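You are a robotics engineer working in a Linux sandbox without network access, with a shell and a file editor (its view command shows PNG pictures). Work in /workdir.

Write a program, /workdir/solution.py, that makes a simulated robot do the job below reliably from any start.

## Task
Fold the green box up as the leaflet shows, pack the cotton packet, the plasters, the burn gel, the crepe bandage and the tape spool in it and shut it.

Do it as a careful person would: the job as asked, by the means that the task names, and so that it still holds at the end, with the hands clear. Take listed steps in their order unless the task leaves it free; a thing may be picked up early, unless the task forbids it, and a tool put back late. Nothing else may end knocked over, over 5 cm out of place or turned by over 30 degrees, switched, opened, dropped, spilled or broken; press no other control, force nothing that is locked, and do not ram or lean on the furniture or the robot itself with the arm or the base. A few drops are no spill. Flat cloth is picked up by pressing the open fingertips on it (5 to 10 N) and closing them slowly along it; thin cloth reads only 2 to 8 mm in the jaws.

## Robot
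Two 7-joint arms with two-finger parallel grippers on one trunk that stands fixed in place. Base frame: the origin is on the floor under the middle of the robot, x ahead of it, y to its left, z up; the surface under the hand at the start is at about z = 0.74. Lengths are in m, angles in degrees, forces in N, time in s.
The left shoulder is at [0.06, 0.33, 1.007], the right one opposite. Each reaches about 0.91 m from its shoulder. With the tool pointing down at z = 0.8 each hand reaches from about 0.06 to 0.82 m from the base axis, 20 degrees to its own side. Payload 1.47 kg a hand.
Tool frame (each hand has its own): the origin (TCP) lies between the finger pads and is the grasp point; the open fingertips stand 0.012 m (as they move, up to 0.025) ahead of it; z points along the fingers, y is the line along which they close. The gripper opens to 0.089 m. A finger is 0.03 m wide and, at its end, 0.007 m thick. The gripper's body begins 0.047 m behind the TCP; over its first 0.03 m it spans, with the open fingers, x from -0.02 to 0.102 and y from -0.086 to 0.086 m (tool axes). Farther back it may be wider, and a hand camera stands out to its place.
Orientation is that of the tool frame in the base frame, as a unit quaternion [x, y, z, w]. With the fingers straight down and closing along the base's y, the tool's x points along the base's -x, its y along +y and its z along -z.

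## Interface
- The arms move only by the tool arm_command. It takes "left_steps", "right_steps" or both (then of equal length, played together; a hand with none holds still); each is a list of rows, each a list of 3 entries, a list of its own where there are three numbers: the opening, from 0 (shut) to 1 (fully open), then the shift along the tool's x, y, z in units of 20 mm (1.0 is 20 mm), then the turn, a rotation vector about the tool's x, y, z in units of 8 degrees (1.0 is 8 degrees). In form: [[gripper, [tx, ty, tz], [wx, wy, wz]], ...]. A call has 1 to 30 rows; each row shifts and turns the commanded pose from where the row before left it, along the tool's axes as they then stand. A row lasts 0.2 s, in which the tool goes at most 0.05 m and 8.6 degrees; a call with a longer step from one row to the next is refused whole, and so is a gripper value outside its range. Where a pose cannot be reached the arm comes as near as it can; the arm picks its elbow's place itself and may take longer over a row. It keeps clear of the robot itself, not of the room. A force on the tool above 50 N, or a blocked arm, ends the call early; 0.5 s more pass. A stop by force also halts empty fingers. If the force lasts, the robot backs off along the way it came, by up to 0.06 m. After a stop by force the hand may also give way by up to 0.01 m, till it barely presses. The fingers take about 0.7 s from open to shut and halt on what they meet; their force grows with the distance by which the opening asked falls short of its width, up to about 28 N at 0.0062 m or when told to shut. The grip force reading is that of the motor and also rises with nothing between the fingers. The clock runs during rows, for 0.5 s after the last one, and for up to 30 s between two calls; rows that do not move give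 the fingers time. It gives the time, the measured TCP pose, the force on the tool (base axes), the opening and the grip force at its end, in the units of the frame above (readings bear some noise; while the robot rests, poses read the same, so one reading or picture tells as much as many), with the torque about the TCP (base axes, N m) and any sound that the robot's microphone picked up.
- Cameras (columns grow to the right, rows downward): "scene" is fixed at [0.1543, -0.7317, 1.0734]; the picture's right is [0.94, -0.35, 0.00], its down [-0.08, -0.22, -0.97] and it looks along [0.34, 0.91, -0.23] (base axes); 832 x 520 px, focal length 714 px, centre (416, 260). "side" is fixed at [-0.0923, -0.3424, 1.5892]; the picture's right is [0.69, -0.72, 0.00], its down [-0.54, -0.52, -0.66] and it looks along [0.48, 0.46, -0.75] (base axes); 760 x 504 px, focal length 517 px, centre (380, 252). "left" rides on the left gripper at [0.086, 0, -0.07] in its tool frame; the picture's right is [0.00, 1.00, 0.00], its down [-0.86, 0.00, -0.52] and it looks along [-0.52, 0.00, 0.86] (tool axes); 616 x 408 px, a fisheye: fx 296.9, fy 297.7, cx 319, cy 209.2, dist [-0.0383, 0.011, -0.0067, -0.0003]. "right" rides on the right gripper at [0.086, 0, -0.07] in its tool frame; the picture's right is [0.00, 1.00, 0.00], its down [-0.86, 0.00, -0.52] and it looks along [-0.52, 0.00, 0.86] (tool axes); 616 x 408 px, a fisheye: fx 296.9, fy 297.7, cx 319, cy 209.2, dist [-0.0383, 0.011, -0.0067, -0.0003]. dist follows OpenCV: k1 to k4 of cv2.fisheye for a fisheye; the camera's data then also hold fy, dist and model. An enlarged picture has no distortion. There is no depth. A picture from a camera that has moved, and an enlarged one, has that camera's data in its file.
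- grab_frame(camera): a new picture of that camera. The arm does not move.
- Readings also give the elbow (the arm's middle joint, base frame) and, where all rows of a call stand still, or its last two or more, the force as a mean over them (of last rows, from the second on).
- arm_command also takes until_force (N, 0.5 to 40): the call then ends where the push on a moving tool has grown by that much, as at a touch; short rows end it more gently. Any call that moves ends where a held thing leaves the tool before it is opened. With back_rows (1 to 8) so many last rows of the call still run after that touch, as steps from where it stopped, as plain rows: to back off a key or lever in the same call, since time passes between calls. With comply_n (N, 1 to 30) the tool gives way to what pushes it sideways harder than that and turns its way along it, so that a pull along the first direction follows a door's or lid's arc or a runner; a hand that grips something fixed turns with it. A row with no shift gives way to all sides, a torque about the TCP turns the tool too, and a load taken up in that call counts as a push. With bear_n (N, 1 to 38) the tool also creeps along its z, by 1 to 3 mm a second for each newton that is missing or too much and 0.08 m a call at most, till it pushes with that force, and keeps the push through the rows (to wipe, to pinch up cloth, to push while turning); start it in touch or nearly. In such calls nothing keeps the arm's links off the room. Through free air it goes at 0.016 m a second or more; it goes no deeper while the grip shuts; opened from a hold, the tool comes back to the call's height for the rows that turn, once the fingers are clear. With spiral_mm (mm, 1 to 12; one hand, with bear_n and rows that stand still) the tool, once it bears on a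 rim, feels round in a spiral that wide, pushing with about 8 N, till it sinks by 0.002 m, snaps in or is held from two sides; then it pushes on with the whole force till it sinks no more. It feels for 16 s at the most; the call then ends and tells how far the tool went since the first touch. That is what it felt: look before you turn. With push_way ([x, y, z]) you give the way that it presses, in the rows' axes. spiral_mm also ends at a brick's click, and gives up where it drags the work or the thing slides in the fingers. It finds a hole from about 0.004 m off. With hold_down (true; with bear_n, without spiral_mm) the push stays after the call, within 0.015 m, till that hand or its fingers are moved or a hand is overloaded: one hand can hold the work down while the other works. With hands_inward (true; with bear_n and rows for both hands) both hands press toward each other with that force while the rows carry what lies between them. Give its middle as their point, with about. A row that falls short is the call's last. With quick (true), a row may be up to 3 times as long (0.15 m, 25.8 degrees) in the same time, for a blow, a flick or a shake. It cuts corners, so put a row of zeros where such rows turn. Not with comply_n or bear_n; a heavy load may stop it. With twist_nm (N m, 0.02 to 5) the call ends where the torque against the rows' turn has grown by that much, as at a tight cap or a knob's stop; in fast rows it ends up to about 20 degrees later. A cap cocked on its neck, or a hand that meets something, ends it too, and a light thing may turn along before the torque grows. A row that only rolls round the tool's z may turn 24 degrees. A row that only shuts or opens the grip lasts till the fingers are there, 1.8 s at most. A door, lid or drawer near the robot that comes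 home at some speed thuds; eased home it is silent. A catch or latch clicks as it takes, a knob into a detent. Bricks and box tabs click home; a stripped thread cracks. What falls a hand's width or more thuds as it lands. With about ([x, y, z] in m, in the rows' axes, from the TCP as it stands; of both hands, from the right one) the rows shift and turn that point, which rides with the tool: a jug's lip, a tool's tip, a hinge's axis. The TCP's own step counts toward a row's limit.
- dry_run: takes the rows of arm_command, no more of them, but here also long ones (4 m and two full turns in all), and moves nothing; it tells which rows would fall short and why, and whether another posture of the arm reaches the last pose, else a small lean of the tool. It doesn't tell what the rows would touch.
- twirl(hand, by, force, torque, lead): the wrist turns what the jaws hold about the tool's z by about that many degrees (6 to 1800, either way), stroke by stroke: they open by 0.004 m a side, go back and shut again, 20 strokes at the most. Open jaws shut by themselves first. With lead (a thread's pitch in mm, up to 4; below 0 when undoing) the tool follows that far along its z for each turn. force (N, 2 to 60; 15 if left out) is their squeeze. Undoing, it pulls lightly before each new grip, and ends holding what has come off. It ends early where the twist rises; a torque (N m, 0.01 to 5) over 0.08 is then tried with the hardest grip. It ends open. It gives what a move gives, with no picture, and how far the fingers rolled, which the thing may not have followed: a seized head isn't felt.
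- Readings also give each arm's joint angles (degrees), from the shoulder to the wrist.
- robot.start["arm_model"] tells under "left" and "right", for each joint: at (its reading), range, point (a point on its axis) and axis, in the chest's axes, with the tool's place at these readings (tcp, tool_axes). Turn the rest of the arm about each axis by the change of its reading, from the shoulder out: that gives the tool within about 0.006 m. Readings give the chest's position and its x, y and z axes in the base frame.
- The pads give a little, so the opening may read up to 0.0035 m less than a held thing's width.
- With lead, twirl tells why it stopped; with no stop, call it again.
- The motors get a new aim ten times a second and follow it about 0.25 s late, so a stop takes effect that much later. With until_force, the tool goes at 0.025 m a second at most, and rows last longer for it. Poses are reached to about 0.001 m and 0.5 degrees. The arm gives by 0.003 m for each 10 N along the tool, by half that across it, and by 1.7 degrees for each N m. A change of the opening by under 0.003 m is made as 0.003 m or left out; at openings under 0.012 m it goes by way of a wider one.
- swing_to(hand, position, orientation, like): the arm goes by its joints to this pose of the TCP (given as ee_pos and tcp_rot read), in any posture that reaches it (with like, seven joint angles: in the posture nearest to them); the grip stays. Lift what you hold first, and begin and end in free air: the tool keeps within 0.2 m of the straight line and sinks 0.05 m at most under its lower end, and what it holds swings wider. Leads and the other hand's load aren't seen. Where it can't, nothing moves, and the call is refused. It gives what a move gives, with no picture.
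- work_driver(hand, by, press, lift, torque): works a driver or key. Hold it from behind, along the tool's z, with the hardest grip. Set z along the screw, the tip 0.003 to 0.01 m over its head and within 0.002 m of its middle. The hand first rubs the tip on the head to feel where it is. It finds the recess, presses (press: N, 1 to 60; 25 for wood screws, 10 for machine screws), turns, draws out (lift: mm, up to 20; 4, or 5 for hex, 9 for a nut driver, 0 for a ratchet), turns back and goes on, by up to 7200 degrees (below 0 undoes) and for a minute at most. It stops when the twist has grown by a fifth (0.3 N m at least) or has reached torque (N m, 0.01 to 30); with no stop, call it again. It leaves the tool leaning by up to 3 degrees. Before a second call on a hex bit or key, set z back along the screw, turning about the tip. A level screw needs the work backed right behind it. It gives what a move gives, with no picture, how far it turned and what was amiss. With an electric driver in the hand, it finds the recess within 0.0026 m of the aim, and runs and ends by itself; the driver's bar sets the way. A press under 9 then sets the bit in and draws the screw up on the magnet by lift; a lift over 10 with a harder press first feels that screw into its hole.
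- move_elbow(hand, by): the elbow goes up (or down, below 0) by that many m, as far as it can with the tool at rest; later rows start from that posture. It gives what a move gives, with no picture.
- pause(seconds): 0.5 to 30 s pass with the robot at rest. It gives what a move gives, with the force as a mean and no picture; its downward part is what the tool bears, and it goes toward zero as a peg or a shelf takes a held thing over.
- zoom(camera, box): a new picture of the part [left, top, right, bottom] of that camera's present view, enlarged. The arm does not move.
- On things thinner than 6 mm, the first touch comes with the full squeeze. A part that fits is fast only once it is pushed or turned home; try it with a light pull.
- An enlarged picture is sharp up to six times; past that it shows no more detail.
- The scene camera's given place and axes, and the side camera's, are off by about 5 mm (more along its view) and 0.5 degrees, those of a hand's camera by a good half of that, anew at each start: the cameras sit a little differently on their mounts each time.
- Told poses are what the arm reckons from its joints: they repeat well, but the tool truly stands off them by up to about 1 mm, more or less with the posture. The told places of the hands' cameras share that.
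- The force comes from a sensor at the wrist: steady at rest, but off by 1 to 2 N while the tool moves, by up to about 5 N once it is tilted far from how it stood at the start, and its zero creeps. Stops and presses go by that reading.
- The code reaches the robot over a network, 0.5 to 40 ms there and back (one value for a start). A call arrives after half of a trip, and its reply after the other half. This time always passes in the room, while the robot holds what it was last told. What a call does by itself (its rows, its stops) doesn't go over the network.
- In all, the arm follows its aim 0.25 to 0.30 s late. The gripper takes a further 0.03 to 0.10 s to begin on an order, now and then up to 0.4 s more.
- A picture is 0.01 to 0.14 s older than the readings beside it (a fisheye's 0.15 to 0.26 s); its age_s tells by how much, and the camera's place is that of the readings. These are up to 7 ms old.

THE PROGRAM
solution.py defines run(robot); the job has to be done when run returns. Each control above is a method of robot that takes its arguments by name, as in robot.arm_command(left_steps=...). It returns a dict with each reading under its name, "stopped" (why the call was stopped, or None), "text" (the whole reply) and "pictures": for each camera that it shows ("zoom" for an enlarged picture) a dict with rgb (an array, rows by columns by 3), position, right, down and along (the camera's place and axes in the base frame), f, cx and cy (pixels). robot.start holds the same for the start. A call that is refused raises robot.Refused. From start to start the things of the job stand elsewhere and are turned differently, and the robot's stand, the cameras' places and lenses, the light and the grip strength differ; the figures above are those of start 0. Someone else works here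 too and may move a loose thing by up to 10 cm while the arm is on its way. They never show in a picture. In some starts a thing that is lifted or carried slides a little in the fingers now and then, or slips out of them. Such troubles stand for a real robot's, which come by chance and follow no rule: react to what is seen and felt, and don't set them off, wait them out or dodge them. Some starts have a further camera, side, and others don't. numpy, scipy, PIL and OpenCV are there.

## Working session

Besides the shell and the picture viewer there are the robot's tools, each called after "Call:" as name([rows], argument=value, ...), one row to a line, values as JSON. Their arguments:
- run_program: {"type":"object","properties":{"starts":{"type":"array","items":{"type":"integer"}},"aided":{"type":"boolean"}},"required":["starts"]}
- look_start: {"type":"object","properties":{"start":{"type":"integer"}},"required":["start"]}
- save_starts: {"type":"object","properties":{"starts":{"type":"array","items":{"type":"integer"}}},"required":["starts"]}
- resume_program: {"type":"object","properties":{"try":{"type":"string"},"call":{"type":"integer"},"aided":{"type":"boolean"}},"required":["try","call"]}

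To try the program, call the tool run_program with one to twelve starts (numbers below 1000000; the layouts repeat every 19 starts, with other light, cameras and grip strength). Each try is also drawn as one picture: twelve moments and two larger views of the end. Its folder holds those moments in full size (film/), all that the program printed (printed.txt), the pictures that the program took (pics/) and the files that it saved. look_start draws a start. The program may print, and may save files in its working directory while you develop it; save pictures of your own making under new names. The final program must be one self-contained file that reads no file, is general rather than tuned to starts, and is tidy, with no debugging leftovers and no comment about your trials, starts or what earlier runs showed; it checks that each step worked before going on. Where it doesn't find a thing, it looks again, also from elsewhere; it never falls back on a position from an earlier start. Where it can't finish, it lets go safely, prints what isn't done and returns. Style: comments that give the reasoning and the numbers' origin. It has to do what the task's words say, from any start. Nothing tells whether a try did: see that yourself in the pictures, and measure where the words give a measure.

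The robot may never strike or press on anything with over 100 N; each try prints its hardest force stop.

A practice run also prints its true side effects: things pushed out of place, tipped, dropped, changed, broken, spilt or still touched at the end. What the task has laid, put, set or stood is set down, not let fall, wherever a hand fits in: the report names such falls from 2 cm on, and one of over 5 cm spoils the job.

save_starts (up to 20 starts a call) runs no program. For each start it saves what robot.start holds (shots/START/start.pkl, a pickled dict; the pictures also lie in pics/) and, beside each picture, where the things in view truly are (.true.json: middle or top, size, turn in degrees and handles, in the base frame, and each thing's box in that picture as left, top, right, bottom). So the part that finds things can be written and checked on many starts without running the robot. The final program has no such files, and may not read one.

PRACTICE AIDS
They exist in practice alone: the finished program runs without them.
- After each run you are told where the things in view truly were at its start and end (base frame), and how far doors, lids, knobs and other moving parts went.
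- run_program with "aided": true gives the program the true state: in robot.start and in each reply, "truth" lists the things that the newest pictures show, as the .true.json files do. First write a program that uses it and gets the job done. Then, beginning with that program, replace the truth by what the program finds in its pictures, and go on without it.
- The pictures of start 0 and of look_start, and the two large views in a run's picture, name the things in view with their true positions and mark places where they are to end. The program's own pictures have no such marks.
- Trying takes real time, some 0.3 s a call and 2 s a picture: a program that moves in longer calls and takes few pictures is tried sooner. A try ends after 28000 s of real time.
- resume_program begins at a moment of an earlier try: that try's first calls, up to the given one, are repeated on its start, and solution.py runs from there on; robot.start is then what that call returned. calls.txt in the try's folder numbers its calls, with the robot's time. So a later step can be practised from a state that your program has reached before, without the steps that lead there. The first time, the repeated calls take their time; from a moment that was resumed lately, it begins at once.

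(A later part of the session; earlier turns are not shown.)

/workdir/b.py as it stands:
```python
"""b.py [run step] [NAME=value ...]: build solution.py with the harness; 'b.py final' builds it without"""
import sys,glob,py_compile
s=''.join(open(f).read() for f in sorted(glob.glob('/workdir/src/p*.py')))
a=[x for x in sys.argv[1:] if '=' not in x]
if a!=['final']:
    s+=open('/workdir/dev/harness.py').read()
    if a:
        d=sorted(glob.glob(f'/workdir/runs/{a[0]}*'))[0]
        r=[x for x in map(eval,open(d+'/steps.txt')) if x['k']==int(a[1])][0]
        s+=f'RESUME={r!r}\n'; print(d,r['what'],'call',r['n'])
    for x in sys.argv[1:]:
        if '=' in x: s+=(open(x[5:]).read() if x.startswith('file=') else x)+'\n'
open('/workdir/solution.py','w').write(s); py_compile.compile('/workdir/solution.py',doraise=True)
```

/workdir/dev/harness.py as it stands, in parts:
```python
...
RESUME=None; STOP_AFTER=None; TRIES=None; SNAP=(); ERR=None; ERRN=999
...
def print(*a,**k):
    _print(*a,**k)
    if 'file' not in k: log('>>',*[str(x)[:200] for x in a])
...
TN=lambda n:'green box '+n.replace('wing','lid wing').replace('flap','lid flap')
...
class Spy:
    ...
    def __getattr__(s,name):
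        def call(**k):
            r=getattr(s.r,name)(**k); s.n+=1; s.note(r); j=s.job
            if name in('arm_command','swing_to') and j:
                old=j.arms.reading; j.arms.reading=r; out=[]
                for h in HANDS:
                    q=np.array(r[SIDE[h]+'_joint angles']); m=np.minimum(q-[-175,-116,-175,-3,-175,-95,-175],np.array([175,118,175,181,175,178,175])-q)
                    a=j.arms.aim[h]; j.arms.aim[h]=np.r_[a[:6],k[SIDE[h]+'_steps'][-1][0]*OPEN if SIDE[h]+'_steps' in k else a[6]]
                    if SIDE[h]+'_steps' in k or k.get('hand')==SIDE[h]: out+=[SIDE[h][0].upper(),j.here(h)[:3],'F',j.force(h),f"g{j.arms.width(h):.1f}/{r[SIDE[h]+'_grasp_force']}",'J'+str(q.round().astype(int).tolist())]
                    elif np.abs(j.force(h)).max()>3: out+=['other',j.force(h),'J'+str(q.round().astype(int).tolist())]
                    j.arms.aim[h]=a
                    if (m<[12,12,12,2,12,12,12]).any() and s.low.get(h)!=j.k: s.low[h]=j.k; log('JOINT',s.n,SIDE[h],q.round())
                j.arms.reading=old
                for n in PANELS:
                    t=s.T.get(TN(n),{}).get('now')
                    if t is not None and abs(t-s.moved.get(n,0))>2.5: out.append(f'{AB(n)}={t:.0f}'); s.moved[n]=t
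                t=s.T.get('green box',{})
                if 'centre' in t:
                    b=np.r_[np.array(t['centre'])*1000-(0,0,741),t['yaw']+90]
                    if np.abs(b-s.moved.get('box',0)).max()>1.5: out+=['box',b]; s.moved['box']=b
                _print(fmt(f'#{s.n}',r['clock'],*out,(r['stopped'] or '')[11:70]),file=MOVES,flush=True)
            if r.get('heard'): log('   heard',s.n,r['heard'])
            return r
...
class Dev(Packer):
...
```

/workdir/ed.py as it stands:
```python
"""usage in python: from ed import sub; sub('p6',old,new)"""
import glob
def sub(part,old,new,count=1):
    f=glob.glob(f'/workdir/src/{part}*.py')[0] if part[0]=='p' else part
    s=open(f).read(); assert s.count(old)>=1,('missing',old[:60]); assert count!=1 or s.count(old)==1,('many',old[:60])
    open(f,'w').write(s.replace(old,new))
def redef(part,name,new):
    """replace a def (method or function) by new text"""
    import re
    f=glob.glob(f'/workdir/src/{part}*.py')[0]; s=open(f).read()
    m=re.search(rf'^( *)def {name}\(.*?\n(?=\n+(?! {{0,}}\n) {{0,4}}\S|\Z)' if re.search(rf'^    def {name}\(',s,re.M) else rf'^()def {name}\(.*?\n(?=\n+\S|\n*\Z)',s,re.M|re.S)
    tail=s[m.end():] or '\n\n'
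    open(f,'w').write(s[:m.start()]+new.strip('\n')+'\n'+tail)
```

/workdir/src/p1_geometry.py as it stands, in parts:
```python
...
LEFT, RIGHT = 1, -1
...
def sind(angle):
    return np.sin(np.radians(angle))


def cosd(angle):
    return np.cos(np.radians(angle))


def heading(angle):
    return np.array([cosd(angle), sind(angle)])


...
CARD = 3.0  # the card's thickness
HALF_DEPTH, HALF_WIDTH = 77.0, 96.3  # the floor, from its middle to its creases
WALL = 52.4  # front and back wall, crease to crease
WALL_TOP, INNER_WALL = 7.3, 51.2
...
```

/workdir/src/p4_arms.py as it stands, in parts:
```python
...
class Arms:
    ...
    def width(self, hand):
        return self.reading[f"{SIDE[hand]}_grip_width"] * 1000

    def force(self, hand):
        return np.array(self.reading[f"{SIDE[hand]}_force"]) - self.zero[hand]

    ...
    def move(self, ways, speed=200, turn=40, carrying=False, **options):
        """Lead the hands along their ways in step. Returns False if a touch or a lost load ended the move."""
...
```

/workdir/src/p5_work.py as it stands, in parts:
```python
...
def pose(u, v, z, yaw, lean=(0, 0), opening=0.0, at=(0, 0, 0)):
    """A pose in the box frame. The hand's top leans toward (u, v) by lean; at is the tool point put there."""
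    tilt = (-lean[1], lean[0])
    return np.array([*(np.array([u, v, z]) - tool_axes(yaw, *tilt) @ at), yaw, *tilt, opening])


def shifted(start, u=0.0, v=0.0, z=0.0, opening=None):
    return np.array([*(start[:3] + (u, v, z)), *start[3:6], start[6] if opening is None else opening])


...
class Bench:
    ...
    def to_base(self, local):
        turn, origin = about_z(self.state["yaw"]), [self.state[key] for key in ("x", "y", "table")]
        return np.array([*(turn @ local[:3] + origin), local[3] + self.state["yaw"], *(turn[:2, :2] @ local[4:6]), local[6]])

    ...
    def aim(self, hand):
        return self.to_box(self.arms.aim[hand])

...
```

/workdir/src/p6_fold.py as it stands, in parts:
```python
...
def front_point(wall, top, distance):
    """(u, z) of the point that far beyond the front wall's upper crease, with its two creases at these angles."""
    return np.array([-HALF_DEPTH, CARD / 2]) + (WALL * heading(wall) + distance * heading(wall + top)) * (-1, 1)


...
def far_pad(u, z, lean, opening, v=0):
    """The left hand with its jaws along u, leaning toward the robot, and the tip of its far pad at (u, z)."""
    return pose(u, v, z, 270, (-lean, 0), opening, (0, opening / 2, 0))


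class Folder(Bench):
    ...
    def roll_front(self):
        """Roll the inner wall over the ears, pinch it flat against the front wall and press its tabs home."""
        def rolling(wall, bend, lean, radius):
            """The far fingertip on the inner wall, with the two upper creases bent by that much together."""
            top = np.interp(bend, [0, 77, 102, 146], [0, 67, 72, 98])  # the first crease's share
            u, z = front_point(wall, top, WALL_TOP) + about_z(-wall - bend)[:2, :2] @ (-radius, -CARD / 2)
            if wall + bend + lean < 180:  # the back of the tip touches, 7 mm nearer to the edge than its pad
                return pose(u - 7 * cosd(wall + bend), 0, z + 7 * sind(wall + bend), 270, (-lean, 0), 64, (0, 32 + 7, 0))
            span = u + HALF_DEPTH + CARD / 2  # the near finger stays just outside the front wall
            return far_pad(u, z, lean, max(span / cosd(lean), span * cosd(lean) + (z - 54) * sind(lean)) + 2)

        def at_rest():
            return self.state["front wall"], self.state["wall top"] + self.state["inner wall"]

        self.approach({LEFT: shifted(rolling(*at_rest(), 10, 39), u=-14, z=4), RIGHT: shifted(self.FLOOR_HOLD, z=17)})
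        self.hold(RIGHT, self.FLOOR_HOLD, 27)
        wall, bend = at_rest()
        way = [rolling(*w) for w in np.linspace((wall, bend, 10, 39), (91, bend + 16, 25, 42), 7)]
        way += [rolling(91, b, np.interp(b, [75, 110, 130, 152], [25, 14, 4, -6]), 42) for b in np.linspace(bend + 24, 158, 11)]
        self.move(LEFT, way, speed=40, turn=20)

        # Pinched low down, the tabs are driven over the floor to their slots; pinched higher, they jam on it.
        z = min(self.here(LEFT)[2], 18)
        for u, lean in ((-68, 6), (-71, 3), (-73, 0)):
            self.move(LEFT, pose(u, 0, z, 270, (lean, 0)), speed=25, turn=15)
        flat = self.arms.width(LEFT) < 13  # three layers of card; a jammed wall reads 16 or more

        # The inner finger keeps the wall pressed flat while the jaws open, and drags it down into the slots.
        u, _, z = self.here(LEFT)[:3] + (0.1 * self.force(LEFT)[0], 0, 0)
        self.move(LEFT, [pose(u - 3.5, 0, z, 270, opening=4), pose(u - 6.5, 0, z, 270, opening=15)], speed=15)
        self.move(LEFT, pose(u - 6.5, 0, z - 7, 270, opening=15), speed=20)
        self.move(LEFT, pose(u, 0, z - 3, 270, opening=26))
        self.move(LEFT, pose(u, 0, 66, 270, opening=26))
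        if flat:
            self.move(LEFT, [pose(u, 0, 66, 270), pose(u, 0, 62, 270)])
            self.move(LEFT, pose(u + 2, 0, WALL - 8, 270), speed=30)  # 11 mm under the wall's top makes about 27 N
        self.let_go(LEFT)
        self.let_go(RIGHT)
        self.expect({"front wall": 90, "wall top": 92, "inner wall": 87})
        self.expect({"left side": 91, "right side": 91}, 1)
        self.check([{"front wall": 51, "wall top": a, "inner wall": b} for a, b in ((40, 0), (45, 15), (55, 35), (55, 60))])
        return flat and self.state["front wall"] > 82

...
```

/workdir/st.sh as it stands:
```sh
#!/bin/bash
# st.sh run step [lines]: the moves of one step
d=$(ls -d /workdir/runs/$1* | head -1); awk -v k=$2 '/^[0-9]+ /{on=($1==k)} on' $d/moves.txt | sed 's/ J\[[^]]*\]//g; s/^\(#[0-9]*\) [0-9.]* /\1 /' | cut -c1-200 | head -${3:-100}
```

```bash
cd /workdir && python3 - <<'E'
from ed import *
sub('dev/harness.py','''                t=s.T.get('green box',{})
''','''                if j.k==10:
                    a,b,c=(s.T.get(TN(n),{}).get('now',0) for n in ('front wall','wall top','inner wall'))
                    if a+b+c>250: out+=['tab',WALL*heading(a)*(-1,1)+WALL_TOP*heading(a+b)*(-1,1)+INNER_WALL*heading(a+b+c)*(-1,1),np.array([a,b,c]),[s.n-s.seen[TN(n)] for n in ('front wall','wall top','inner wall')]]
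                t=s.T.get('green box',{})
''')
E
python3 b.py 093_start34 10 TRIES=1 STOP_AFTER=10; ls runs/093_start34/ runs/093_start34/pics | head -30
```

```text
/workdir/runs/093_start34 locking the inner wall call 183
runs/093_start34/:
calls.txt
film
film.png
log.txt
looks.txt
moves.txt
pics
printed.txt
s257_fail.jpg
solution.py
steps.txt

runs/093_start34/pics:
000_left.json
000_left.png
000_right.json
000_right.png
000_scene.json
000_scene.png
000_side.json
000_side.png
006_left.json
006_left.png
007_right.json
007_right.png
011_left.json
011_left.png
012_right.json
012_right.png
```

Call:
resume_program(try="093_start34", call=183, aided=true)

```text
start 34: the program ran to its end; ended at 285 s after 25 calls; force stops 0; side effects: none; picture: runs/094_start34/film.png
truly, at the start (base frame, m): green box middle [0.367, 0.153, 0.741], turned -87.0 degrees; cotton packet middle [0.504, -0.051, 0.761], turned -73.0 degrees; green box inside top [0.368, 0.153, 0.743], turned -87.0 degrees; plasters middle [0.437, -0.152, 0.759], turned -87.0 degrees; burn gel middle [0.323, -0.121, 0.76], turned -77.0 degrees; crepe bandage middle [0.519, -0.146, 0.761], turned -81.0 degrees; tape spool middle [0.407, -0.058, 0.758], turned -81.0 degrees; green box back wall middle [0.47, 0.159, 0.741], turned to -0.0 degrees (shut 90.0, open 0.0); green box right back ear middle [0.477, 0.037, 0.741], turned to 0.0 degrees (shut 90.0, open 0.0); green box left back ear middle [0.462, 0.282, 0.741], turned to 0.0 degrees (shut 90.0, open 0.0); green box lid middle [0.568, 0.165, 0.741], turned to 0.0 degrees (shut 90.0, open 0.0); goods board middle [0.42, -0.106, 0.744], turned -81.0 degrees; green box right side middle [0.374, 0.03, 0.741], turned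 to 0.0 degrees (shut 90.0, open 0.0); green box left side middle [0.359, 0.276, 0.741], turned to 0.0 degrees (shut 90.0, open 0.0); green box front wall middle [0.264, 0.147, 0.741], turned to -0.0 degrees (shut 90.0, open 0.0); green box right lid wing middle [0.578, 0.054, 0.741], turned to 0.0 degrees (shut 90.0, open 0.0)
truly, at the end (base frame, m): green box middle [0.445, 0.179, 0.742], turned -97.0 degrees; cotton packet middle [0.504, -0.051, 0.761], turned -73.0 degrees; green box inside top [0.446, 0.179, 0.743], turned -97.0 degrees; plasters middle [0.437, -0.152, 0.759], turned -87.0 degrees; burn gel middle [0.323, -0.121, 0.76], turned -77.0 degrees; crepe bandage middle [0.519, -0.146, 0.761], turned -81.0 degrees; tape spool middle [0.407, -0.058, 0.758], turned -81.0 degrees; green box wall top middle [0.372, 0.188, 0.794], turned to 92.2 degrees (shut 90.0, open 0.0); green box inner wall middle [0.375, 0.187, 0.768], turned to 87.1 degrees (shut 90.0, open 0.0); green box front wall middle [0.368, 0.188, 0.768], turned to 89.5 degrees (shut 90.0, open 0.0); green box right front ear middle [0.363, 0.122, 0.767], turned to 89.6 degrees (shut 90.0, open 0.0); green box left front ear middle [0.38, 0.254, 0.767], turned to 89.6 degrees (shut 90.0, open 0.0); green box back wall middle [0.547, 0.166, 0.742], turned to 0.0 degrees (shut 90.0, open 0.0); green box right back ear middle [0.526, 0.054, 0.768], turned to -38.0 degrees (shut 90.0, open 0.0); green box right side middle [0.433, 0.084, 0.768], turned to 91.4 degrees (shut 90.0, open 0.0); green box left side middle [0.456, 0.274, 0.768], turned to 91.3 degrees (shut 90.0, open 0.0)
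truly, parts that move: green box back wall turns from 90 (shut) to 0 (open) degrees: -0 at the start, -0 to 0.2 on the way, 0 at the end; green box right back ear turns from 90 (shut) to 0 (open) degrees: 0 at the start, -68.3 to 0 on the way, -38 at the end; green box left back ear turns from 90 (shut) to 0 (open) degrees: 0 at the start, -65.2 to 0 on the way, -35.2 at the end; green box lid turns from 90 (shut) to 0 (open) degrees: 0 at the start, 0 to 0 on the way, -0 at the end; green box right side turns from 90 (shut) to 0 (open) degrees: 0 at the start, 0 to 157.8 on the way, 91.4 at the end; green box left side turns from 90 (shut) to 0 (open) degrees: 0 at the start, 0 to 156.8 on the way, 91.3 at the end; green box front wall turns from 90 (shut) to 0 (open) degrees: -0 at the start, -0 to 90.6 on the way, 89.5 at the end; green box right lid wing turns from 90 (shut) to 0 (open) degrees: 0 at the start, 0 to 0 on the way, 0 at the end
```

```bash
cd /workdir && ./st.sh 094 10 | sed 's/other \[[^]]*\]//' | tail -n +8 | head -16
```

```text
#192 R [55.9,-23.4,5.1] F [-1.8,-2.3,26.2] g0.0/23.1 
#193 L [-66.9,0.1,17.3] F [2.7,-1.1,4.3] g31.3/1.0  FW=89 WT=98 IW=57 
#194 L [-72.7,0.4,17.7] F [-11.8,1.3,10] g12.2/27.8  WT=72 IW=108 tab [6.9,3.4] [90.5,71.6,108.5] [0,0,0] box [445,179,0,-8] 
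#195 L [-71.7,0.4,17.5] F [-1.6,1,2.1] g9.9/27.6  tab [6.9,3.6] [90.5,70.4,109.6] [0,0,0] 
#196 L [-71.7,0.1,17.5] F [5.9,-0.4,0.3] g9.2/28.0  tab [6.8,3.7] [90,69.9,110.2] [0,0,0] 
#197 L [-75.9,-0.5,17.7] F [6.9,-0.6,-4.8] g16.3/3.4  tab [6.8,3.3] [89.8,73.6,106.6] [0,0,0] 
#198 L [-75.8,-0.6,12.4] F [4.4,0.3,3.1] g16.0/2.2  WT=78 IW=102 tab [6.9,2.8] [89.7,78,102.3] [0,0,0] 
#199 L [-72.2,0.8,14.2] F [0.3,-0.1,0.1] g25.8/0.0  tab [7.9,2.8] [89.6,78.1,101] [0,0,0] 
#200 L [-72.6,0.6,66.4] F [0.6,0,-0.1] g25.8/0.0  tab [7.9,2.8] [89.6,78.1,101] [0,0,0] 
#201 L [-72,0.2,62.1] F [0.4,0,-0.1] g0.0/22.6  tab [7.9,2.8] [89.6,78.1,101] [0,0,0] 
#202 L [-69.8,0.1,54.7] F [-11.9,4.3,29.4] g0.0/22.9  WT=92 IW=87 tab [8,0.8] [90.6,92.2,87] [0,0,0] 
   heard 202 click,click
#203 L [-70.4,0.5,79] F [0.3,-0.2,0.1] g0.0/22.5  tab [7.9,1] [89.5,92.2,87.1] [0,0,0] 
#204 R [56.2,-23.8,30.3] F [-0.1,0.1,-0.1] g0.0/22.6 tab [7.9,1] [89.5,92.2,87.1] [0,0,0] 
#205 L [-70.1,0.6,89.3] F [0.4,0,0.2] g0.0/22.6 R [56.6,-23,90.6] F [-0.3,0.1,-0.2] g0.0/22.3 tab [7.9,1] [89.5,92.2,87.1] [0,0,0] 
  look 208 [445,178,-7] q0.99 err [-0.5,-0.3,0.1] FW=88(90) WT=92(92) IW=87(87) RBE=-40(-38)
```

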